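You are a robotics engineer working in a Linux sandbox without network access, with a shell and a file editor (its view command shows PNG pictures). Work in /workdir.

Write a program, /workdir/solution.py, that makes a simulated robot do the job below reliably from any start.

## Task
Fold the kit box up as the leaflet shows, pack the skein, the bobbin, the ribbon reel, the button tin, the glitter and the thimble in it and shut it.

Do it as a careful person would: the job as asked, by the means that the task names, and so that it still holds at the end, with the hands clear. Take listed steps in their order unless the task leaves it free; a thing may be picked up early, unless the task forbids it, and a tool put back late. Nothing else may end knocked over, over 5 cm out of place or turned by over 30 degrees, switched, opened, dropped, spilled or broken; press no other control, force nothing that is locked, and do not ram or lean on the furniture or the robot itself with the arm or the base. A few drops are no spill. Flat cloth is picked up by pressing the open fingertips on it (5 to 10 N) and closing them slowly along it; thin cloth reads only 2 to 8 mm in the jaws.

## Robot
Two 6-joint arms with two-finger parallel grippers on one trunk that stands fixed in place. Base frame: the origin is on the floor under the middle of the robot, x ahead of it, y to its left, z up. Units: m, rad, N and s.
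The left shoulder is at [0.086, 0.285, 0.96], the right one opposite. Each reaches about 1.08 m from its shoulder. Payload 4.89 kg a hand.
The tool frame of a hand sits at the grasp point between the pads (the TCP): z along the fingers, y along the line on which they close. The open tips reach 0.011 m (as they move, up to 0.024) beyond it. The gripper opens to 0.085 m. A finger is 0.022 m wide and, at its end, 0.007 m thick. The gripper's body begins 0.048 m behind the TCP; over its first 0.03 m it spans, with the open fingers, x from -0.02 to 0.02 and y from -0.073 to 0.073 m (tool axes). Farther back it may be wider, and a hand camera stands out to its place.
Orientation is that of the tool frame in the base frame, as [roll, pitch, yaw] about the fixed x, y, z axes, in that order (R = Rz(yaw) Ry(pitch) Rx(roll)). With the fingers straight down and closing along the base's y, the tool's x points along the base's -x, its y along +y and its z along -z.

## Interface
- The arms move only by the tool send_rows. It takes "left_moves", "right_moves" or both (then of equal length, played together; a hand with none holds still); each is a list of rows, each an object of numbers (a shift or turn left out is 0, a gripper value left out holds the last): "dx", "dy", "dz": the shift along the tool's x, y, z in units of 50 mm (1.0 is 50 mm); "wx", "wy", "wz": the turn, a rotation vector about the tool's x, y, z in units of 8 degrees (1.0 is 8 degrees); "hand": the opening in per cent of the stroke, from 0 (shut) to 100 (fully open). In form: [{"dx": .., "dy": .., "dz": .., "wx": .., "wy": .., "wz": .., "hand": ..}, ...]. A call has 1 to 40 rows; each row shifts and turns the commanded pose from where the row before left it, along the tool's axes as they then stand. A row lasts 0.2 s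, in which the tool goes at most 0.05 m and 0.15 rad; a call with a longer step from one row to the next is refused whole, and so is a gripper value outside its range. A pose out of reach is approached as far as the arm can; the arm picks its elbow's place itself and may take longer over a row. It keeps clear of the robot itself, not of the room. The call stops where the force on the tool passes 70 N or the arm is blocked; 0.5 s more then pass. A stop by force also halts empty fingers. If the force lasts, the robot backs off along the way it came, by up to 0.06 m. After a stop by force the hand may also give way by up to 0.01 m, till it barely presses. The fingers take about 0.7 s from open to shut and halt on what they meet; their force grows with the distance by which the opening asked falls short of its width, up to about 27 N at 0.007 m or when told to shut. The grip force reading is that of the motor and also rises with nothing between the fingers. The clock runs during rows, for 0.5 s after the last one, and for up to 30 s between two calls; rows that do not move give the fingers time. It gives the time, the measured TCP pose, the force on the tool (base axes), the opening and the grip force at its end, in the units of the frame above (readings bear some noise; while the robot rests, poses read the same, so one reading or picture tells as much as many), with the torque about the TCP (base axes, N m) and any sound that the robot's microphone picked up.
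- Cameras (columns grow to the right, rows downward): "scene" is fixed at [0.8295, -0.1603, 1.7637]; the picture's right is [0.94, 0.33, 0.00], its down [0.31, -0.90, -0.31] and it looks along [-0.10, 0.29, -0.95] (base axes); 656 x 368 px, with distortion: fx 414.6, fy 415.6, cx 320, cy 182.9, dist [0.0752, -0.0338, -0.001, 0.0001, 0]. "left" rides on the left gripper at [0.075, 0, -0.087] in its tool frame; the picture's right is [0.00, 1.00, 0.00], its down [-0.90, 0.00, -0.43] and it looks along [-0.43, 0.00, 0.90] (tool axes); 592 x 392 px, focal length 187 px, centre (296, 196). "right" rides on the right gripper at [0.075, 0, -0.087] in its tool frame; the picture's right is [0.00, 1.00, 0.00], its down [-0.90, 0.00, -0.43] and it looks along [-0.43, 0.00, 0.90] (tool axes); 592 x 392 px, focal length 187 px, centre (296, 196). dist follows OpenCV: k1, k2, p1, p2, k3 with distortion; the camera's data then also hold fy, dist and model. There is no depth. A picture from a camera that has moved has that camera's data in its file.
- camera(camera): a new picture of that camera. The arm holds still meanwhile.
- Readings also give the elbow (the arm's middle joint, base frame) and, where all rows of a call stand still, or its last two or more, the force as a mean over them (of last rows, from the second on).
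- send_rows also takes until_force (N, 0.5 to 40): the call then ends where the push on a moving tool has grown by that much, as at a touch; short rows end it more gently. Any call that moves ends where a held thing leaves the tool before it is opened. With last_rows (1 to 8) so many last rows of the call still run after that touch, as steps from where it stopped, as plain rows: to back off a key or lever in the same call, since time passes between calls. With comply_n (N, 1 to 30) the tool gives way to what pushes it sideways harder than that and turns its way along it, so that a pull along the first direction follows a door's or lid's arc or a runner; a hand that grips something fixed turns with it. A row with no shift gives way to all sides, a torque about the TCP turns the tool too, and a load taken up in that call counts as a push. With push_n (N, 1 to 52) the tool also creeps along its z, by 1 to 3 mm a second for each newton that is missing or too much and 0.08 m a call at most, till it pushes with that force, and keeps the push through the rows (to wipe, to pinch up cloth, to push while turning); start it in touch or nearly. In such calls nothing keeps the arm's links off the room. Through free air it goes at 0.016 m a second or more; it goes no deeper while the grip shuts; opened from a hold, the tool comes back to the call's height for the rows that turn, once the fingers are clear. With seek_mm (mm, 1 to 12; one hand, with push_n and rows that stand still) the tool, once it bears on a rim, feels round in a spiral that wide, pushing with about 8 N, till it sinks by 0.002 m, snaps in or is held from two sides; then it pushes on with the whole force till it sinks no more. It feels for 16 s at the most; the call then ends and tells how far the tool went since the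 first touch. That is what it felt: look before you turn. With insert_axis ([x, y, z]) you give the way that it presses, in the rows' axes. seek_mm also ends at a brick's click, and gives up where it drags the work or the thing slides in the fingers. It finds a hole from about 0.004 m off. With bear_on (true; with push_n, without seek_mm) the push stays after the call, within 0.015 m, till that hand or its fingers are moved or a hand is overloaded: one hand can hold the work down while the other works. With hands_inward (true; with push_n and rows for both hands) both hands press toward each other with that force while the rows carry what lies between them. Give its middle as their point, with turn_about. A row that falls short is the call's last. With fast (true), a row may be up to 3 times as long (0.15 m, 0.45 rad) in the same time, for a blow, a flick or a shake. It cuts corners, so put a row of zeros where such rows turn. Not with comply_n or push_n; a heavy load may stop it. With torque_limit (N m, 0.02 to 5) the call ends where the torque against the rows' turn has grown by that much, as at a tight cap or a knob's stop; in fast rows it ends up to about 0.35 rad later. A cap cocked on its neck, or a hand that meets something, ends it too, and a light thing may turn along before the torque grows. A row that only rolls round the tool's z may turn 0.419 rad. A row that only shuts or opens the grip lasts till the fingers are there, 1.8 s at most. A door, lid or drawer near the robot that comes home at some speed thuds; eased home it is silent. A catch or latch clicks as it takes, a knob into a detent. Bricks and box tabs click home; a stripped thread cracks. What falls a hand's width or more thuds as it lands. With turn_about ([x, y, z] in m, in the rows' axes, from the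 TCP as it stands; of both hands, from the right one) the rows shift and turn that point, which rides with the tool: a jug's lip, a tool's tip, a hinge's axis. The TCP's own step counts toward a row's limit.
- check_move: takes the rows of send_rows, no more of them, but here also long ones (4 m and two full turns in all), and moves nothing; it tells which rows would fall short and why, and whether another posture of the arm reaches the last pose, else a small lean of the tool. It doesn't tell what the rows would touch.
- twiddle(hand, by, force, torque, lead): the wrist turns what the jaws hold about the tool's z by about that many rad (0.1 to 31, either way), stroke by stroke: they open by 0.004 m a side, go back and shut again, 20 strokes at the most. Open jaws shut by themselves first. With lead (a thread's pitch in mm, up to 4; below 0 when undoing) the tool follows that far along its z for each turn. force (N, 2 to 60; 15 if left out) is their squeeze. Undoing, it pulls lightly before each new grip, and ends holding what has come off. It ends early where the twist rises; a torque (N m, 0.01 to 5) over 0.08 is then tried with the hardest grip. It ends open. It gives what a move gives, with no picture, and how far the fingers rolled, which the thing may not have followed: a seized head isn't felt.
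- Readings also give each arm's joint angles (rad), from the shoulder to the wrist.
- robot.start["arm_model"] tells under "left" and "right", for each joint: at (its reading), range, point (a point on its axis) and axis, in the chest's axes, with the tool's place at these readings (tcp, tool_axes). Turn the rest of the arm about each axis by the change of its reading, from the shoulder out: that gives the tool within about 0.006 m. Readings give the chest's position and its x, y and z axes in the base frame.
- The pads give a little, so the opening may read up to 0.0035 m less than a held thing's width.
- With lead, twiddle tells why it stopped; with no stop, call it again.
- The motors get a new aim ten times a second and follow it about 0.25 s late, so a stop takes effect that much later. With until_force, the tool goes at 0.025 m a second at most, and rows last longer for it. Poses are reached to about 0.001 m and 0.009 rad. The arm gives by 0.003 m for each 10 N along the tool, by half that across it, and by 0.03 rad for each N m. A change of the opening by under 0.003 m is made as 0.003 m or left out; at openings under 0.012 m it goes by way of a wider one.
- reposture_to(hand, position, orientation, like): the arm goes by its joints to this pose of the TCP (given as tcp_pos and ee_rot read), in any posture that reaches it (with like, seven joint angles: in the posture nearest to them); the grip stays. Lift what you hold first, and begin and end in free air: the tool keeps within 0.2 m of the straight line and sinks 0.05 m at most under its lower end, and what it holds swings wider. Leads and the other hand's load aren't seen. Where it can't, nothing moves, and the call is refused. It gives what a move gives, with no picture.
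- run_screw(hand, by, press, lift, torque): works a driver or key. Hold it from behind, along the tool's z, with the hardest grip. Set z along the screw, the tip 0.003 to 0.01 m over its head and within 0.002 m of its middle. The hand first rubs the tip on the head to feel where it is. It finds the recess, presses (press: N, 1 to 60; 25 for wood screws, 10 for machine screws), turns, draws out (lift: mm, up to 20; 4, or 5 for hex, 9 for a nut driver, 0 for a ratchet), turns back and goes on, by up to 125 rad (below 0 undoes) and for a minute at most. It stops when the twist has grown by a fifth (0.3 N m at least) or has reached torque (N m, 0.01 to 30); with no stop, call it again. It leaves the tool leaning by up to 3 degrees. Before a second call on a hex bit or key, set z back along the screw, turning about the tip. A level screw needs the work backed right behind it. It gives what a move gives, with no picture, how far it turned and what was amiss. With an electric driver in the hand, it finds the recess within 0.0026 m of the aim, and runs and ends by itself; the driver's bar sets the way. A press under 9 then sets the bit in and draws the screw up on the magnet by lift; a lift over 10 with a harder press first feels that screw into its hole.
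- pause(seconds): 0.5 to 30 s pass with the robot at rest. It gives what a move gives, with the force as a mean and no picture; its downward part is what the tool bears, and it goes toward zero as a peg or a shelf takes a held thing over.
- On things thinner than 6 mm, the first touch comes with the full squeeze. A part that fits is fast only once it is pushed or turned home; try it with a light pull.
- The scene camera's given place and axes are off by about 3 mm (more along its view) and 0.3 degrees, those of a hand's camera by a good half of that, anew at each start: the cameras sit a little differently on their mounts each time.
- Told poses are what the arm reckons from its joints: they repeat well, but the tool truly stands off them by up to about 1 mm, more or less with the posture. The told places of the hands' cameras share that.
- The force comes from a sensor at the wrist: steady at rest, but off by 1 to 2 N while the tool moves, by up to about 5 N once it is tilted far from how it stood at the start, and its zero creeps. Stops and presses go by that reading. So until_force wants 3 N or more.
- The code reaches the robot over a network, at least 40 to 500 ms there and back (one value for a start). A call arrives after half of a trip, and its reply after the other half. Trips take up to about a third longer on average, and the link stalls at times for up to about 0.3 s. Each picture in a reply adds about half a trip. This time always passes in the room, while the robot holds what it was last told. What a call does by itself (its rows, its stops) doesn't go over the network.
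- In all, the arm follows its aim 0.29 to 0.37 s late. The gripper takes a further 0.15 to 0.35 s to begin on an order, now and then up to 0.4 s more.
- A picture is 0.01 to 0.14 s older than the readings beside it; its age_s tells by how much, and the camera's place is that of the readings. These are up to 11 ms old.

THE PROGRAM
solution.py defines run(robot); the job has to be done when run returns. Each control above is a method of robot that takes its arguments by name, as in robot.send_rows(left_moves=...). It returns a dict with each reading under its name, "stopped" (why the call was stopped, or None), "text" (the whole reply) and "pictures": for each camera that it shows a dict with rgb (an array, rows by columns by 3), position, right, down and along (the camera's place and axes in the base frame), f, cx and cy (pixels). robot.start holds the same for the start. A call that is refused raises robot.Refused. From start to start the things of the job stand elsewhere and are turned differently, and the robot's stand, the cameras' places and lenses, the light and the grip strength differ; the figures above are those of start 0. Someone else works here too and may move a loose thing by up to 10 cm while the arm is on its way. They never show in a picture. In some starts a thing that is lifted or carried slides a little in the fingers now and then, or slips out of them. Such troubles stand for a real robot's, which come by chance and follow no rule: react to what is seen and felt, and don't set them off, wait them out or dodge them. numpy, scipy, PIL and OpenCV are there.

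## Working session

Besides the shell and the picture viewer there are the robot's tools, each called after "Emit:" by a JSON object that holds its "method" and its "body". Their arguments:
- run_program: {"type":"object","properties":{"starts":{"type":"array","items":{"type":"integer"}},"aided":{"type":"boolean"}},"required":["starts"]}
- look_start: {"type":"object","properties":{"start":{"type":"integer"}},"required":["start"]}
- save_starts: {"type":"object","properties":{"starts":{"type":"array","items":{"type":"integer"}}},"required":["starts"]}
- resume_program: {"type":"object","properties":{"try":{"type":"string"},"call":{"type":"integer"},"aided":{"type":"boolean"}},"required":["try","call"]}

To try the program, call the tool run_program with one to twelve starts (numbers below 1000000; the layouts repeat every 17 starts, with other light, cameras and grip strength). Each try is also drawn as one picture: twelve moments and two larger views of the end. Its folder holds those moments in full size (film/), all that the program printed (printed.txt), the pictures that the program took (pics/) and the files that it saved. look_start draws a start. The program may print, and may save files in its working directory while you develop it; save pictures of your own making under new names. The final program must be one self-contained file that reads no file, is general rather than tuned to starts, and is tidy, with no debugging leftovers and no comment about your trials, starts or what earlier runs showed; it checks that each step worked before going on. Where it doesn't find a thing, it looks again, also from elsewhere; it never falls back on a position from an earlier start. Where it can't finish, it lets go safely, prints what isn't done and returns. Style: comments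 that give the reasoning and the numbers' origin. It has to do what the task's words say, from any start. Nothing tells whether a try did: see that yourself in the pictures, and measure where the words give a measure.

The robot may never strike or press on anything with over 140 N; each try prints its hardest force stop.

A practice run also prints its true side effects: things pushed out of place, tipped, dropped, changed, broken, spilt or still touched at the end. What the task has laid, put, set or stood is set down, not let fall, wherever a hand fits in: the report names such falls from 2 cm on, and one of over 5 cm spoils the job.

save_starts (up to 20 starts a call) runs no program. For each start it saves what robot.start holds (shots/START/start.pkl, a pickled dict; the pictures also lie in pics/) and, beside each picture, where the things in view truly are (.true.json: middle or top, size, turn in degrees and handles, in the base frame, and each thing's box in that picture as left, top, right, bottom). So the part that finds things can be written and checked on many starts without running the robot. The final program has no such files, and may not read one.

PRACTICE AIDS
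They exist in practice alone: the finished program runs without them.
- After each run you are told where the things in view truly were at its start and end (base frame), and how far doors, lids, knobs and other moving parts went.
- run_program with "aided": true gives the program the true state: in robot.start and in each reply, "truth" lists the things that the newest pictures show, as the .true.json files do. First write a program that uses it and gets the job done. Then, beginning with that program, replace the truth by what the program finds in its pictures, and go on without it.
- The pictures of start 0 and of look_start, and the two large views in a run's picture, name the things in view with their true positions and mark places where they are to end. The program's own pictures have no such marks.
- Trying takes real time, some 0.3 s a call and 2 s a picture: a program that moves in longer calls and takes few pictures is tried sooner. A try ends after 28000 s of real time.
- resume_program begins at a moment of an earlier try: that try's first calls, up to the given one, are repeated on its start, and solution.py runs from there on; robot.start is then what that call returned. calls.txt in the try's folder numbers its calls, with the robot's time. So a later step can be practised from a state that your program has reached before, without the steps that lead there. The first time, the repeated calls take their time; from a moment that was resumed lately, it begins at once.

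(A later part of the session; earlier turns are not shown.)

```bash
cd /workdir && cat src/d_hands.py src/l_pack.py src/m_job.py
```

```text
# ---------------------------------------------------------------------------------------------
# The room and the moves in it
# ---------------------------------------------------------------------------------------------

TABLE_SIZE = vec(900, 700)
LEAFLET_SIZE, LEAFLET_LEAN = vec(420, 297), 28      # an A3 board, leaning back on a strut
PLATE = Solid(frame(vec(0, 0, 750)), (150, 520, 50))  # what the arms stand on


class Room:
    """What is known to stand where."""

    def __init__(self):
        self.top = 740.0        # a usual table height; pictures and then a touch correct it
        self.table = None       # frame at its near right corner, x along its right edge
        self.leaflet = None     # frame at the middle of its foot, x along the foot
        self.box = None
        self.things = {}

    def board(self):
        """The leaflet's face: x along its foot and y up its slope."""
        return self.leaflet @ frame(vec(0, 0, 0), turn((1, 0, 0), 90 - LEAFLET_LEAN))

    def fixed_solids(self):
        solids = [PLATE]
        if self.table is not None:
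            # The table stands in a corner, with walls behind its far and its left edge.
            length, width = TABLE_SIZE
            solids += [Solid(self.table @ frame(vec(length + 520, 0, 0)), (500, 2000, 2000)),
                       Solid(self.table @ frame(vec(0, width + 520, 0)), (2000, 500, 2000))]
        if self.leaflet is None:
            # Till the leaflet is found, it might stand anywhere.
            return solids + [Solid(frame(vec(1200, 0, self.top)), (950, 2000, 270))]
        # Grown by 6, as its place is known less well than that of the box.
        width, height = LEAFLET_SIZE / 2
        return solids + [
            Solid(self.board() @ frame(vec(0, height, -3)), (width + 6, height + 6, 8)),
            Solid(self.leaflet @ frame(vec(0, 160, 125)), (width + 6, 45, 130))]

    def gap(self, spheres, touch=None, shapes=None):
        """The least gap between an arm and the room, for each pose.

        `touch` names what the hand is at work on.  It is bound to be near that, so such gaps count
        fourfold, and the pads may meet the table (and the card, if that is what they work on).
        `shapes` are the states of the box to keep clear of, if not the present one.
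        """
        def gaps(solids, part=slice(None)):
            distances = [solid.distance(spheres[:, part]) - RADII[part] for solid in solids]
            return np.min(distances, axis=(0, 2)) if distances else np.inf

        boxes = [self.box] if shapes is None else shapes
        panels = [solid for box in boxes if box for solid in box.solids()]
        table = (spheres[..., 2] - self.top - RADII)[:, PADS if touch else 0:].min(1)
        near = np.minimum(table, gaps(panels, slice(PADS if touch == 'card' else 0, None)))
        things = gaps([thing.solid() for thing in self.things.values()], slice(HAND))
        return np.minimum(np.minimum(near * (4 if touch else 1), gaps(self.fixed_solids())),
                          things * (4 if touch == 'things' else 1))

    def clearance(self, points):
        """The least distance from each row of points to what stands on the table."""
        solids = self.fixed_solids() + self.box.solids() + [t.solid() for t in self.things.values()]
        return np.min([solid.distance(points).min(-1) for solid in solids], axis=0)


def gap_between(one, other, hands=True):
    """The least gap between two arms; without `hands`, hand against hand is left out.  The links'
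    housings are cylinders, whose rims stand some 15 out of the spheres."""
    gaps = sphere_gaps(one, RADII, other, RADII) - 15
    gaps[..., :HAND, :HAND] += 15 if hands else np.inf
    return gaps.min((-1, -2))


def own_gap(spheres):
    """The least gap between a hand and its own arm, from the shoulder to the forearm."""
    arm = slice(HAND, -6)
    return sphere_gaps(spheres[:, :HAND], RADII[:HAND], spheres[:, arm], RADII[arm]).min((1, 2))


class Hands:
    """Both hands in a rehearsal: moves are only checked, and the least gap is kept.

    A track is a list of poses, or of (pose, opening) where the jaws are to move as well.
    """

    live = False
    clicks = 0          # how many have been heard
    ROW_TURN = 8        # just under the 0.15 rad that a row may turn
    CHECK_STEP = 15     # poses are checked this far apart; less than a finger is wide
    STIFFNESS = 2.8     # N for each mm that the tool is held back from its aim

    def __init__(self, room, pose, opening):
        self.room, self.pose, self.opening = room, dict(pose), dict(opening)
        self.least, self.spare, self.swept, self.first = np.inf, np.inf, [], {}

    def spheres(self, side):
        return Posture(side, self.pose[side]).spheres(self.opening[side])

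    def steps(self, tracks, step):
        """Cut tracks into steps of equal number: {side: (poses, openings)}."""
        out = {side: ([self.pose[side]], [self.opening[side]]) for side in tracks}
        for ways in zip(*tracks.values()):
            ways = [way if isinstance(way, tuple) else (way, out[side][1][-1])
                    for side, way in zip(tracks, ways)]
            sizes = [apart(out[side][0][-1], pose) for side, (pose, _) in zip(tracks, ways)]
            count = max(math.ceil(max(far / step, angle / self.ROW_TURN, 1) - 1e-6)
                        for far, angle in sizes)
            for side, (pose, opening) in zip(tracks, ways):
                out[side][0].extend(between(out[side][0][-1], pose, count))
                out[side][1].extend([opening] * count)
        return {side: (np.array(poses), np.array(openings, float))
                for side, (poses, openings) in out.items()}

    def move(self, tracks, step=30, touch=None, shapes=None, close=False, until_force=None):
        """Move along tracks by `step` a row.  `touch` and `shapes` are as in Room.gap; `close`
        marks work where the hands are nearer to each other than their spheres can tell.  Returns
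        whether the move was ended by meeting `until_force`."""
        bodies = {}
        for side, (poses, openings) in self.steps(tracks, self.CHECK_STEP).items():
            posture = Posture(side, poses)
            self.spare = min(self.spare, posture.spare.min())
            if self.spare < 1 or not posture.smooth():
                raise NoWay(f'out of the {side} arm\'s reach')
            bodies[side] = spheres = posture.spheres(openings)
            self.least = min(self.least, self.room.gap(spheres, touch, shapes).min(),
                             own_gap(spheres).min())
            self.pose[side], self.opening[side] = poses[-1], openings[-1]
            self.swept.append(spheres)
        if len(self.pose) == 2:
            left, right = (bodies[s] if s in bodies else self.spheres(s) for s in (LEFT, RIGHT))
            self.least = min(self.least, gap_between(left, right, not close).min())
        if self.least < 0:
            raise NoWay('something is in the way')
        return False

    def go(self, side, *track, **how):
        return self.move({side: track}, **how)

    def nudge(self, side, shift, **how):
        return self.go(side, shifted(self.pose[side], shift), **how)

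    def grip(self, side, opening, touch='card', **how):
        self.go(side, (self.pose[side], opening), touch=touch, **how)

    def travel(self, goals, **how):
        """Bring hands through free air to {side: (pose, opening)}."""
        for side, (pose, opening) in goals.items():
            self.pose[side], self.opening[side] = pose, opening
            self.first.setdefault(side, (pose, opening))
        self.move({side: [goal] for side, goal in goals.items()}, **how)

    def measured(self, side):
        """Where the tool is; in a rehearsal, where it was sent."""
        return self.pose[side]

    def width(self, side):
        """What the jaws read; in a rehearsal, what was asked."""
        return self.opening[side]

    def force(self, side):
        """The force on a hand; none in a rehearsal."""
        return np.zeros(3)

    def wait(self, seconds):
        """Stand still; nothing to rehearse."""

    def press(self, side, direction, force, within):
        """Go on or back along `direction` till the hand pushes with `force`; nothing to rehearse."""

    def expect_hold(self, side, least, most):
        """Check that the jaws hold something of a width in this range; nothing to rehearse."""

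    def expect_height(self, side, least, most):
        """The same for the height over the table at which something holds the tips up."""

    def route(self, side, goal, opening):
        """Poses that lead through free air to `goal`, or None.

        Place, lean and the last joint's angle are blended, so the hand turns the way round that
        does not meet that joint's stop.  Tried in turn: straight there; up, over and down; and
        the same by way of a chance point.
        """
        ends = Posture(side, [self.pose[side], goal])
        first, last = ends.poses[:, :3, 3]
        widest, other = max(opening, self.opening[side]), self.spheres(OTHER[side])
        twist = math.degrees(abs(ends.joints[1, 5] - ends.joints[0, 5]))
        twist += math.degrees(math.acos(min(1, ends.poses[0, :3, 2] @ goal[:3, 2])))

        def gaps(posture):
            spheres = posture.spheres(widest)
            return np.min([self.room.gap(spheres), gap_between(spheres, other), own_gap(spheres)], 0)

        def through(knots):
            # The hand turns on the middle legs only, and the way is cut finely enough to check.
            run = np.cumsum([0, *norm(np.diff(knots[1:-1], axis=0)) + 1e-3])
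            turned = np.concatenate([[0], run / run[-1], [1]])
            cost = np.maximum(norm(np.diff(knots, axis=0)) / 20, np.diff(turned) * twist / 5)
            cost = np.cumsum([0, *cost + 1e-3])
            at = span(0, cost[-1], 1)
            share = np.interp(at, cost, turned)[:, None]
            z = (1 - share) * ends.poses[0, :3, 2] + share * goal[:3, 2]
            z /= norm(z)[:, None]
            y = np.cross(z, (1, 0, 0))
            y /= norm(y)[:, None]
            poses = np.tile(np.eye(4), (len(at), 1, 1))
            poses[:, :3, :3] = np.stack([np.cross(y, z), y, z], axis=-1)
            poses[:, :3, 3] = np.column_stack([np.interp(at, cost, k) for k in knots.T])
            return Posture(side, poses).rolled_to(np.interp(share[:, 0], (0, 1), ends.joints[:, 5]))

        chance, at_ends, best = np.random.default_rng(0), gaps(ends), (-6, None)
        for attempt in range(250 if at_ends[1] > -3 else 0):
            rise = (0, 0, 60, 130, 220)[attempt] if attempt < 5 else chance.uniform(0, 300)
            height = max(first[2], last[2]) + rise
            knots = [first, vec(*first[:2], height), vec(*last[:2], height), last]
            if attempt == 0:
                knots = [first, first, last, last]
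            elif attempt >= 5:
                knots[1][2], knots[2][2] = chance.uniform((first[2], last[2]), height + 1)
                knots.insert(2, (knots[1] + knots[2]) / 2 + chance.normal(0, (170, 170, 50)))
            posture = Posture(side, through(np.array(knots)))
            if posture.spare.min() < min(1, ends.spare.min()) - 0.2:
                continue
            # 25 free on the way; near an end that has less, the gap only has to grow.
            places = posture.poses[:, :3, 3]
            need = np.minimum(at_ends[0] + norm(places - first) / 6,
                              at_ends[1] + norm(places - last) / 6).clip(max=25)
            short = (gaps(posture) - need).min()
            if short > best[0]:
                best = short, posture.poses
            if short > -2 or attempt > 60 and best[1] is not None:
                break
        return best[1]


class RealHands(Hands):
    """Both hands of the robot."""

    live = True

    def __init__(self, robot, room):
        self.robot, self.reply = robot, robot.start
        super().__init__(room, {side: self.measured(side) for side in OTHER},
                         {side: self.width(side) for side in OTHER})
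        self.zero = {side: vec(*self.reply[f'{side}_ft_force']) for side in OTHER}

    def measured(self, side):
        axes = Rotation.from_euler('xyz', self.reply[f'{side}_ee_rot']).as_matrix()
        return frame(1000 * vec(*self.reply[f'{side}_tcp_pos']), axes)

    def width(self, side):
        return min(1000 * self.reply[f'{side}_width'], STROKE)

    def force(self, side):
        return vec(*self.reply[f'{side}_ft_force']) - self.zero[side]

    def call(self, control, **arguments):
        try:
            reply = getattr(self.robot, control)(**arguments)
        except self.robot.Refused as refusal:
            raise Trouble(f'the robot refused a call: {refusal}') from None
        self.clicks += sum(line.count('click') for line in reply['text'].splitlines()
                           if line.startswith('heard'))
        if control != 'camera':     # that one brings no readings
            self.reply = reply
        return reply

    def wait(self, seconds):
        self.call('pause', seconds=seconds)

    def move(self, tracks, step=30, touch=None, shapes=None, close=False, until_force=None):
        steps, rows = self.steps(tracks, step), {}
        for side, (poses, openings) in steps.items():
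            posture = Posture(side, poses)
            if posture.spare[1:].min() < min(0.2, posture.spare[0]) or not posture.smooth():
                raise NoWay(f'out of the {side} arm\'s reach')
            rows[side] = []
            for i in range(1, len(poses)):
                change = invert(poses[i - 1]) @ poses[i]
                twist = Rotation.from_matrix(change[:3, :3]).as_rotvec(degrees=True)
                row = dict(zip(('dx', 'dy', 'dz', 'wx', 'wy', 'wz'),
                               [*(change[:3, 3] / 50).tolist(), *(twist / 8).tolist()]))
                if openings[i] != openings[i - 1]:
                    row['hand'] = float(np.clip(100 * openings[i] / STROKE, 0, 100))
                rows[side].append(row)
        count, options = len(poses) - 1, {'until_force': until_force} if until_force else {}
        holding = [side for side in OTHER if self.opening[side] == 0 and self.width(side) > 1.5]
        for first in range(0, count, 40):
            last = min(first + 40, count)
            self.call('send_rows', **{f'{side}_moves': rows[side][first:last] for side in rows},
                      **options)
            for side, (poses, openings) in steps.items():
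                self.pose[side], self.opening[side] = poses[last], openings[last]
            stopped = self.reply['stopped']
            if not stopped:
                continue
            if until_force and 'as was asked' in stopped:
                # The robot then aims at the point of the way that the tool got to.
                for side, (poses, _) in steps.items():
                    fine = np.concatenate([between(a, b, 60) for a, b in zip(poses[:-1], poses[1:])])
< truncated lines 299-460 >
            & (norm(spots - thing.frame[:3, 3]) > 60) & (spots[:, 0] < 870))
    order = np.flatnonzero(free)[costs[free].argsort()][:30]
    swings = (0, -30, 30, -60, 60)
    poses = [invert(box.frame) @ level(spots[i], azimuth(thing.frame[:3, 0]) + swing)
             for i in order for swing in swings]
    return (costs[order, None] + np.abs(swings) / 100).ravel(), np.reshape(poses, (-1, 4, 4))


def take(job, side, name, grasp):
    """Take a thing from where it stands."""
    hands, thing = job.hands, job.room.things[name]
    pose, wide = thing.frame @ grasp, opening_for(thing, grasp[2, 1])
    hands.travel({side: (shifted(pose, -75 * pose[:3, 2]), wide)})
    hands.go(side, shifted(pose, -42 * pose[:3, 2]), touch='things')
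    job.load = Load(side, job.room.things.pop(name), grasp)
    # Feeling its way, as the thing may have been moved since the last picture.
    if hands.go(side, pose, step=5, touch='things', until_force=6):
        raise Trouble('a finger met something on the way down')
    hands.grip(side, 0, 'things')
    hands.expect_hold(side, HELD, wide - 4)


def bring(job, goal):
    """Carry the held thing, level, to over its `goal` in the box's frame.  It goes only as high as
    it has to, so that it would not fall far."""
    hands, (side, thing, grasp) = job.hands, job.load
    start, end = hands.pose[side] @ invert(grasp), job.box.frame @ goal
    yaw, swing = azimuth(start[:3, 0]), wrap(azimuth(end[:3, 0]) - azimuth(start[:3, 0]))
    # Of the two ways to turn, the one that does not take the last joint past its stop.
    for swing in (swing, swing - math.copysign(360, swing)):
        count = math.ceil(max(norm(end[:2, 3] - start[:2, 3]) / 15, abs(swing) / 7, 1))
        poses = np.array([level(start[:3, 3] + share * (end[:3, 3] - start[:3, 3]), yaw + share * swing)
                          for share in np.linspace(0, 1, count + 1)])
        if Posture(side, poses @ grasp).smooth():
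            break
    heights, above = np.full(len(poses), np.inf), np.full(len(poses), True)
    for height in range(112, 10, -6):
        poses[:, 2, 3] = job.room.top + height
        spheres = Posture(side, poses @ grasp).spheres(thing.width)
        free = np.minimum(job.room.clearance(thing.outline(poses)), job.room.gap(spheres)) > 13
        above &= free | (heights == np.inf)
        heights[above & free] = height
    if heights.max() == np.inf:
        raise NoWay('something is in the way')
    # Rising and sinking by 10 a step at most, it is up in good time.
    steps = np.arange(len(poses))
    poses[:, 2, 3] = job.room.top + (heights - 10 * (np.abs(steps - steps[:, None]) - 1).clip(0)).max(1)
    hands.go(side, *poses @ grasp, step=20, touch='things')
    hands.expect_hold(side, HELD, STROKE)


def put(job, goal):
    """Lower the held thing till it stands, which is early if it has slid in the fingers."""
    hands, (side, thing, grasp) = job.hands, job.load
    thing = thing.moved(job.box.frame @ goal)
    pose = thing.frame @ grasp
    height = hands.pose[side][2, 3] - pose[2, 3]
    hands.go(side, shifted(pose, height * UP), touch='things')
    if height > 50:
        hands.go(side, shifted(pose, 45 * UP), step=15, touch='things')
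    hands.go(side, shifted(pose, -1.5 * UP), step=5, touch='things', until_force=4)
    if hands.pose[side][2, 3] > pose[2, 3] + 20:
        hands.go(side, shifted(pose, height * UP), step=15)
        raise Trouble('it met something on the way down')
    hands.grip(side, max(hands.width(side), thing.width) + 8, 'things')
    job.load = None
    hands.go(side, shifted(pose, -35 * pose[:3, 2]), shifted(pose, 50 * UP - 35 * pose[:3, 2]),
             step=15, touch='things')
    job.room.things[thing.name] = thing


def deliver(job, side, goal):
    bring(job, goal)
    put(job, goal)


def fetch(job, side, name, grasp, goal):
    take(job, side, name, grasp)
    deliver(job, side, goal)


def best_goals(job, side, thing, grasp, places, count):
    """The few cheapest (cost, goal) among `places` for a thing that is held in this way."""
    costs, goals = places
    poses = job.box.frame @ goals @ grasp
    near = Posture(side, poses).spare > 1
    if not near.any():
        return []
    rows = np.stack([poses[near] @ frame(-back * UP) for back in (0, 18, 35)], axis=1)
    costs = costs[near] + job.rate(side, rows, thing.width + 8, 'things')[0]
    return [(costs[i], goals[near][i]) for i in costs.argsort()[:count] if costs[i] < np.inf]


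def plan_fetch(job, name, find_places):
    """The cheapest Way to bring a thing to one of the places that find_places gives, or None."""
    without = job.twin()
    thing = without.room.things.pop(name)
    (costs, poses), places, options = grasps(thing), find_places(without, thing), []
    rows = thing.frame @ np.stack([poses @ frame(-75 * UP), poses], axis=1)
    for side in OTHER:
        totals = costs + without.rate(side, rows, np.repeat(opening_for(thing, poses[:, 2, 1]), 2),
                                      'things')[0]
        options += [(totals[i], i, side) for i in totals.argsort()[:12] if totals[i] < np.inf]
    best = None
    for total, i, side in sorted(options) if len(places[0]) else ():
        if best and total + places[0].min() + 1 > best.cost:
            break
        variants = [(costs[i] + cost, (side, name, poses[i], goal))
                    for cost, goal in best_goals(without, side, thing, poses[i], places, 5)]
        way = job.plan(fetch, variants, job.parking)
        best = way if way and (not best or way.cost < best.cost) else best
    return best


def plan_deliver(job, find_places):
    """The same for the thing that is held."""
    side, thing, grasp = job.load
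    goals = best_goals(job, side, thing, grasp, find_places(job, thing), 30)
    return job.plan(deliver, [(cost, (side, goal)) for cost, goal in goals], job.parking)


def plan_pack(job, name):
    """Straight into the box; or, if the hand has to lean too far for that, first nearer to it."""
    if job.load:
        thing, plan = job.load.thing, functools.partial(plan_deliver, job)
    else:
        thing, plan = job.room.things[name], functools.partial(plan_fetch, job, name)
    direct = plan(places_in_box)
    if direct and (direct.cost < 6 or norm(thing.frame[:3, 3] - job.box.origin) < 280):
        return direct
    way = plan(places_on_table) or direct
    if way is None:
        raise NoWay('the arms have no way to do it')
    return way


# ---------------------------------------------------------------------------------------------
# The job
# ---------------------------------------------------------------------------------------------

def retreat(job, height=125):
    """Let go of the card, and draw both hands back along their fingers, which takes them apart."""
    hands = job.hands
    for side in sorted(OTHER, key=lambda side: -hands.pose[side][2, 3]):
        try:
            if 1.5 < hands.width(side) < 12:
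                hands.grip(side, 30)
            rise, back = job.room.top + height - carry(hands.pose[side], TIP)[2], -hands.pose[side][:3, 2]
            if rise > 0:
                first = shifted(hands.pose[side], min(rise, 70) * back / max(back[2], 0.7))
                hands.go(side, first, shifted(first, max(rise - 70, 0) * UP), step=15)
        except Trouble as trouble:
            print(f'Could not lift the {side} hand: {trouble}')


def prepare(job, plan, *wanted):
    """Plan a step and bring the hands to its start; again if anything proves to be elsewhere.  The
    step is about the `wanted` thing, or else about the box."""
    def places():
        return [job.box.frame, *(job.room.things[name].frame for name in SIZES)]

    for _ in range(5):
        way, planned = plan(), places()
        if way is None:
            raise NoWay('the arms have no way to do it')
        job.begin(way)
        pictures = [job.picture(side) for side in (way.arguments[:1] if wanted else OTHER)]
        if not wanted:
            look(job, pictures=pictures)
        check_things(job, pictures, wanted)
        far, angles = np.transpose(list(map(apart, planned, places())))
        if far.max() < 6 and angles[0] < 2 and angles.max() < 7:
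            job.begin(way)
            return way
    raise Trouble('things do not stay put')


def play(job, way):
    """Do a planned fold, with the other hand pinning the box."""
    hands, stand, pinning = job.hands, way.stand, OTHER[way.arguments[0]]
    hands.go(pinning, shifted(stand.pose, 6 * UP))
    # Leaning fingers give as much again as the arm does.
    hands.nudge(pinning, -(6 + 1.25 * stand.force / hands.STIFFNESS) * UP, step=9)
    hands.press(pinning, -UP, stand.force, 8)
    way.script(job, *way.arguments)
    hands.go(pinning, shifted(stand.pose, 4 * UP), stand.above, step=20)
    if way.sequel:
        way.sequel(job, *way.arguments)


def fold(job, name):
    """Make a fold and see that it has taken; if not, again and further."""
    plan, angles, least = FOLDS[name]
    more = 0
    for _ in range(4):
        try:
            if plan(job, name, more) is None:
                make_room(job, [name])
            play(job, prepare(job, lambda: plan(job, name, more)))
            job.box.angle.update(angles)
        except Trouble as trouble:
            print(f'The {name} gave trouble: {trouble}')
            retreat(job)
        look(job, list(least))
        short = max(angle - job.box.angle[panel] for panel, angle in least.items())
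        if short <= 0:
            if name == 'front wall':
                job.box.angle.update(angles)
            return
        print(f'The {name} is {short:.0f} degrees short')
        if short < 25:
            more = min(more + 5, 10)
    raise Trouble(f'the {name} could not be folded')


def make_room(job, names):
    """Slide the box to where these folds can be done, unless they can be done where it is."""
    way = best_move(job, names)
    if way is not None:
        goal = way.arguments[1]
        way = prepare(job, lambda: plan_drag(job, goal))
        drag(job, *way.arguments)
        look(job)


def recover(job):
    """After trouble with a thing: see whether the hand still holds it, and raise the hand."""
    if job.load is None:
        return
    hands, (side, thing, grasp) = job.hands, job.load
    hands.wait(1)
    if hands.opening[side] or hands.width(side) < HELD:
        under = hands.pose[side] @ invert(grasp)
        under[2, 3] = job.room.top
        job.load, job.room.things[thing.name] = None, thing.moved(under)
    hands.nudge(side, max(job.room.top + 75 - carry(hands.pose[side], TIP)[2], 1) * UP, step=15)


def pack(job, name):
    """Put a thing in the box, unless it is there, and see that it lies there."""
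    for _ in range(10):
        if job.load is None and is_packed(job, job.room.things[name]):
            return
        try:
            if job.load is None:
                take(job, *prepare(job, lambda: plan_pack(job, name), name).arguments[:3])
            # The box is loose too: it is looked at before the way to it, and from right over it.
            look(job)
            way, planned = plan_pack(job, name), job.box.frame
            job.begin(way)
            side, goal = way.arguments
            bring(job, goal)
            glance(job, [side])
            if max(apart(planned, job.box.frame)) > 8:
                raise Trouble('the box has been moved')
            put(job, goal)
        except Trouble as trouble:
            print(f'The {name} gave trouble: {trouble}')
            recover(job)
        if job.load is None:
            find(job, name)
    # Against a wall no finger fits beside it, but it is in the box all the same.
    if job.load or not is_packed(job, job.room.things[name], 20):
        raise Trouble(f'the {name} could not be packed')


def count_contents(job):
    """See all six in the box at once, and pack again what is not."""
    for _ in range(3):
        pictures = [picture for camera in (0, 180) for picture in job.view(
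            job.box.origin, 250, cameras=job.box.yaw + camera + span(-60, 60, 30))]
        look(job, pictures=pictures)
        check_things(job, pictures, SIZES)
        strays = [name for name in SIZES if not is_packed(job, job.room.things[name], 20)]
        if not strays:
            return
        for name in strays:
            pack(job, name)
    raise Trouble('things do not stay in the box')


def shut(job):
    """Shut the lid, and see that it stays shut."""
    for _ in range(4):
        try:
            make_room(job, ['lid'])
            play(job, prepare(job, lambda: plan_shut(job, 'lid')))
        except Trouble as trouble:
            print(f'The lid gave trouble: {trouble}')
        retreat(job, 250)       # over a lid that springs up again
        look_at_lid(job)
        gap = 180 - job.box.angle['back wall'] - job.box.angle['lid']
        if gap < 6 and job.box.angle['back wall'] > 80:
            return
        print(f'The lid stands {gap:.0f} degrees open')
        if gap > 60:
            count_contents(job)
            for name in SIZES:
                pack(job, name)     # something may be in its way
    raise Trouble('the lid could not be shut')


def let_go(job):
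    """Set down what a hand holds, on the table if it can or else right there, and lift the hands."""
    try:
        way = job.load and plan_deliver(job, places_on_table)
        if way:
            job.begin(way)
            deliver(job, *way.arguments)
        elif job.load:
            side, thing, grasp = job.load
            height = (job.hands.pose[side] @ invert(grasp))[2, 3] - job.room.top
            job.hands.nudge(side, -height * UP, step=5, until_force=4)
            job.hands.grip(side, thing.width + 8)
    except Trouble as trouble:
        print(f'Could not set it down: {trouble}')
    retreat(job, 200)


def steps():
    """The job in order: what each step is for, and its function and arguments."""
    yield 'find the blank and the six things', lambda job: find_all(job, survey(job)), ()
    # The blank can be slid only by a side that stands, and has to be done with before the lid.
    first, *walls = STAGES[0][0]
    for names in ([first], walls, STAGES[1][0]):
        if names != [first]:
            yield f'make room for the {names[0]}', make_room, [names]
        for name in names:
            yield f'fold the {name}', fold, [name]
    for name in SIZES:
        yield f'pack the {name}', pack, [name]
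    yield 'count the contents', count_contents, ()
    yield 'shut the lid', shut, ()


def run(robot):
    job, to_do = Job(robot), list(steps())
    try:
        while to_do:
            _, step, arguments = to_do[0]
            step(job, *arguments)
            del to_do[0]
        print('The box is folded, packed and shut.')
    except Exception as trouble:    # whatever it is, the hands have to end clear
        print(f'Stopped: {trouble}.  Not done: ' + ', '.join(purpose for purpose, *_ in to_do) + '.')
        let_go(job)
```

```bash
cd /workdir && sed -n 290,400p src/d_hands.py; sed -n 1,80p src/l_pack.py
```

```text
            for side, (poses, openings) in steps.items():
                self.pose[side], self.opening[side] = poses[last], openings[last]
            stopped = self.reply['stopped']
            if not stopped:
                continue
            if until_force and 'as was asked' in stopped:
                # The robot then aims at the point of the way that the tool got to.
                for side, (poses, _) in steps.items():
                    fine = np.concatenate([between(a, b, 60) for a, b in zip(poses[:-1], poses[1:])])
                    here = self.measured(side)
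                    self.pose[side] = min(fine, key=lambda pose: sum(apart(pose, here)))
                return True
            # After any other stop, it aims at where the hands are.
            for side in OTHER:
                self.pose[side] = self.measured(side)
                self.opening[side] = 0 if side in holding else self.width(side)
            if 'left the tool' not in stopped or set(holding) & set(steps):
                raise Trouble(stopped.split(';')[0])
            # It also takes open jaws that touch the card with both fingers for a hold.
            row = first + int(re.search(r'row (\d+)', stopped)[1])
            return self.move({side: list(zip(*steps[side]))[row:] for side in steps}, step,
                             until_force=until_force)
        return False

    def press(self, side, direction, force, within):
        for _ in range(6):
            missing = force + self.force(side) @ direction
            if abs(missing) < 0.15 * force or within <= 0:
                break
            further = np.clip(missing / self.STIFFNESS, -6, min(within, 6))
            self.nudge(side, further * direction, step=4)
            within -= further
        if -self.force(side) @ direction < 0.4 * force:
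            raise Trouble(f'the {side} hand met nothing where it was to push')

    def expect_hold(self, side, least, most):
        if not least <= self.width(side) <= most:
            raise Trouble(f'the {side} jaws read {self.width(side):.0f} mm, not {least} to {most}')

    def expect_height(self, side, least, most):
        height = carry(self.measured(side), TIP)[2] - self.room.top
        if not least <= height <= most:
            raise Trouble(f'the {side} hand came to rest {height:.0f} mm high, not {least} to {most}')

    def travel(self, goals, **how):
        goals = {side: (pose, opening) for side, (pose, opening) in goals.items()
                 if max(apart(self.pose[side], pose)) > 0.1 or opening != self.opening[side]}
        # One hand after the other; if each is in the other's way, both first go home.
        for order in itertools.permutations(goals):
            trial, routes = Hands(self.room, self.pose, self.opening), {}
            for side in order:
                routes[side] = trial.route(side, *goals[side])
                if routes[side] is None:
                    break
                trial.pose[side], trial.opening[side] = goals[side]
            else:
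                for side in order:
                    self.follow(side, routes[side], goals[side][1])
                return
        homes = {side: (self.home(side), self.opening[side]) for side in goals}
        if all(apart(self.pose[side], homes[side][0])[0] < 5 for side in goals):
            raise NoWay('no free way for the arms')
        self.travel(homes)
        self.travel(goals)

    def home(self, side):
        """High in front of the arm's own shoulder, above all that stands on the table."""
        y = SHOULDER[1] if side == RIGHT else -SHOULDER[1]
        return frame(vec(420, y, self.room.top + 360), tool(180))

    def follow(self, side, poses, opening):
        """Play a finely cut route in rows of nearly full length, and check where it ended."""
        cost = np.cumsum([0] + [max(far / 44, angle / (self.ROW_TURN - 0.7)) + 1e-6 for far, angle
                                in map(apart, poses[:-1], poses[1:])])
        track = []
        for at in span(0, cost[-1], 1)[1:-1]:
            i = np.searchsorted(cost, at) - 1
            fine = between(poses[i], poses[i + 1], 20)
            track.append(fine[min(19, int(20 * (at - cost[i]) / (cost[i + 1] - cost[i])))])
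        # The last row stands still, so that the arm has settled for a picture.
        self.go(side, *[(pose, opening) for pose in track + [poses[-1]] * 2], step=49)
        for patience in (True, False):
            far, angle = apart(self.measured(side), self.pose[side])
            if far < 2.5 and angle < 1.2:       # twice what the arm is said to be good to
                break
            if patience:
                self.wait(0.7)
            else:
                # Rows are steps from the robot's own aim, and a stop has moved that.
                self.pose[side] = self.measured(side)
                if far > 15 or angle > 6:
                    raise Trouble(f'the {side} arm did not get where it was sent')
                self.go(side, poses[-1], poses[-1])
        self.zero[side] = vec(*self.reply[f'{side}_ft_force'])


# ---------------------------------------------------------------------------------------------
# Packing
# ---------------------------------------------------------------------------------------------

# The corners (u, v) of the part of the floor that ears, wings and flap keep clear of as the lid
# comes down.
PACKING = vec(-76, -78), vec(68, 78)
# A place (u, v) for each thing, the skein lying along v.  Packed in order, things and fingers
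# then keep 10 from each other and from the walls.
SLOTS = {'skein': (-2, 32), 'bobbin': (46, 37), 'ribbon reel': (-6, -53), 'button tin': (45, -31),
         'glitter': (-48, -8), 'thimble': (-47, 42)}


HELD = 10   # the jaws read more than this on any of the things; the soft skein squashes to 19
# A thing in a hand, and the tool's pose in the thing's frame.
Load = collections.namedtuple('Load', 'side thing grasp')


def spare_room(thing, poses):
    """How far inside the packing area a thing lies, at each of these poses in the box's frame."""
    outline = thing.outline(poses)[..., :2]
    return np.minimum(outline - PACKING[0], PACKING[1] - outline).min((1, 2))


def is_packed(job, thing, slack=4):
    """Whether a thing lies in the packing area, give or take what pictures can tell."""
    return spare_room(thing, (invert(job.box.frame) @ thing.frame)[None])[0] > -slack


def opening_for(thing, slope):
    """13 to spare a side; less where the jaws slope (a sine), or the lower one would be in the
    table before they are round the thing."""
    return thing.width + 26 - 22 * abs(slope)


def grasps(thing):
    """Costs, and tool poses in a thing's frame, for taking it by its sides.  The hand leans to
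    reach far, best away from its camera; a round thing lets the jaws stay level then."""
    is_round = thing.tip != 90
    costs, poses = [], []
    for camera, lean, roll in itertools.product(
            range(0, 360, 15 if is_round else 180), (-25, -12, 0, 12, 22, 30, 37, 44),
            (0,) if is_round else (0, -10, 10, -20, 20, -27, 27, -33, 33, -38, 38)):
        axes = turn(heading(camera), roll) @ tool(camera, camera + 180, lean)
        # The pads' lowest corner stays 2.5 over the table, also while the jaws are still open.
        wide = opening_for(thing, axes[2, 1])
        low = 2.5 + PAD_X * abs(axes[2, 0]) + (wide / 2 + 5) * abs(axes[2, 1])
        middle = UP * thing.height * (0.7 if is_round else 0.5)
        beyond = min((middle[2] - low) / -axes[2, 2], 11)
        if beyond > -5:
            poses.append(frame(middle + (beyond - reach(thing.width)) * axes[:, 2], axes))
            costs.append(abs(lean) / 20 + (roll / 14) ** 2)
    return np.array(costs), np.array(poses)


def places_in_box(job, thing):
    """Costs, and poses in the box's frame, of the free places nearest to a thing's slot."""
    offsets = np.arange(-10, 11) * np.abs(np.arange(-10, 11)) ** 0.5 * 3.5
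    slot = vec(*SLOTS[thing.name], CARD)
    spots = grid(frame(slot), offsets, offsets).reshape(-1, 3)
    poses = np.array([level(spot, 90) for spot in spots[norm(spots - slot).argsort()]])
    free = job.room.clearance(thing.outline(job.box.frame @ poses) + 5 * UP) > 5
    poses = poses[free & (spare_room(thing, poses) >= 0)][:50]
    yaws = range(0, 360, 180 if thing.tip == 90 else 15)
    poses = np.concatenate([poses @ level(0 * UP, yaw) for yaw in yaws])
    return norm(poses[:, :3, 3] - slot) / 8, poses


def places_on_table(job, thing):
    """The same for free places on the table near the box, where both arms reach well."""
    box, offsets = job.box, span(-360, 360, 30)
    spots = grid(box.frame, offsets, offsets).reshape(-1, 3)
    costs = norm(spots - box.origin) / 100 + norm(spots - thing.frame[:3, 3]) / 200
    free = ((job.room.clearance(spots[:, None] + 30 * UP) > 85) & (norm(spots - box.origin) > 150)
            & (carry(invert(job.room.table), spots)[:, :2].min(1) > 60)
            & (norm(spots - thing.frame[:3, 3]) > 60) & (spots[:, 0] < 870))
    order = np.flatnonzero(free)[costs[free].argsort()][:30]
    swings = (0, -30, 30, -60, 60)
    poses = [invert(box.frame) @ level(spots[i], azimuth(thing.frame[:3, 0]) + swing)
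             for i in order for swing in swings]
```

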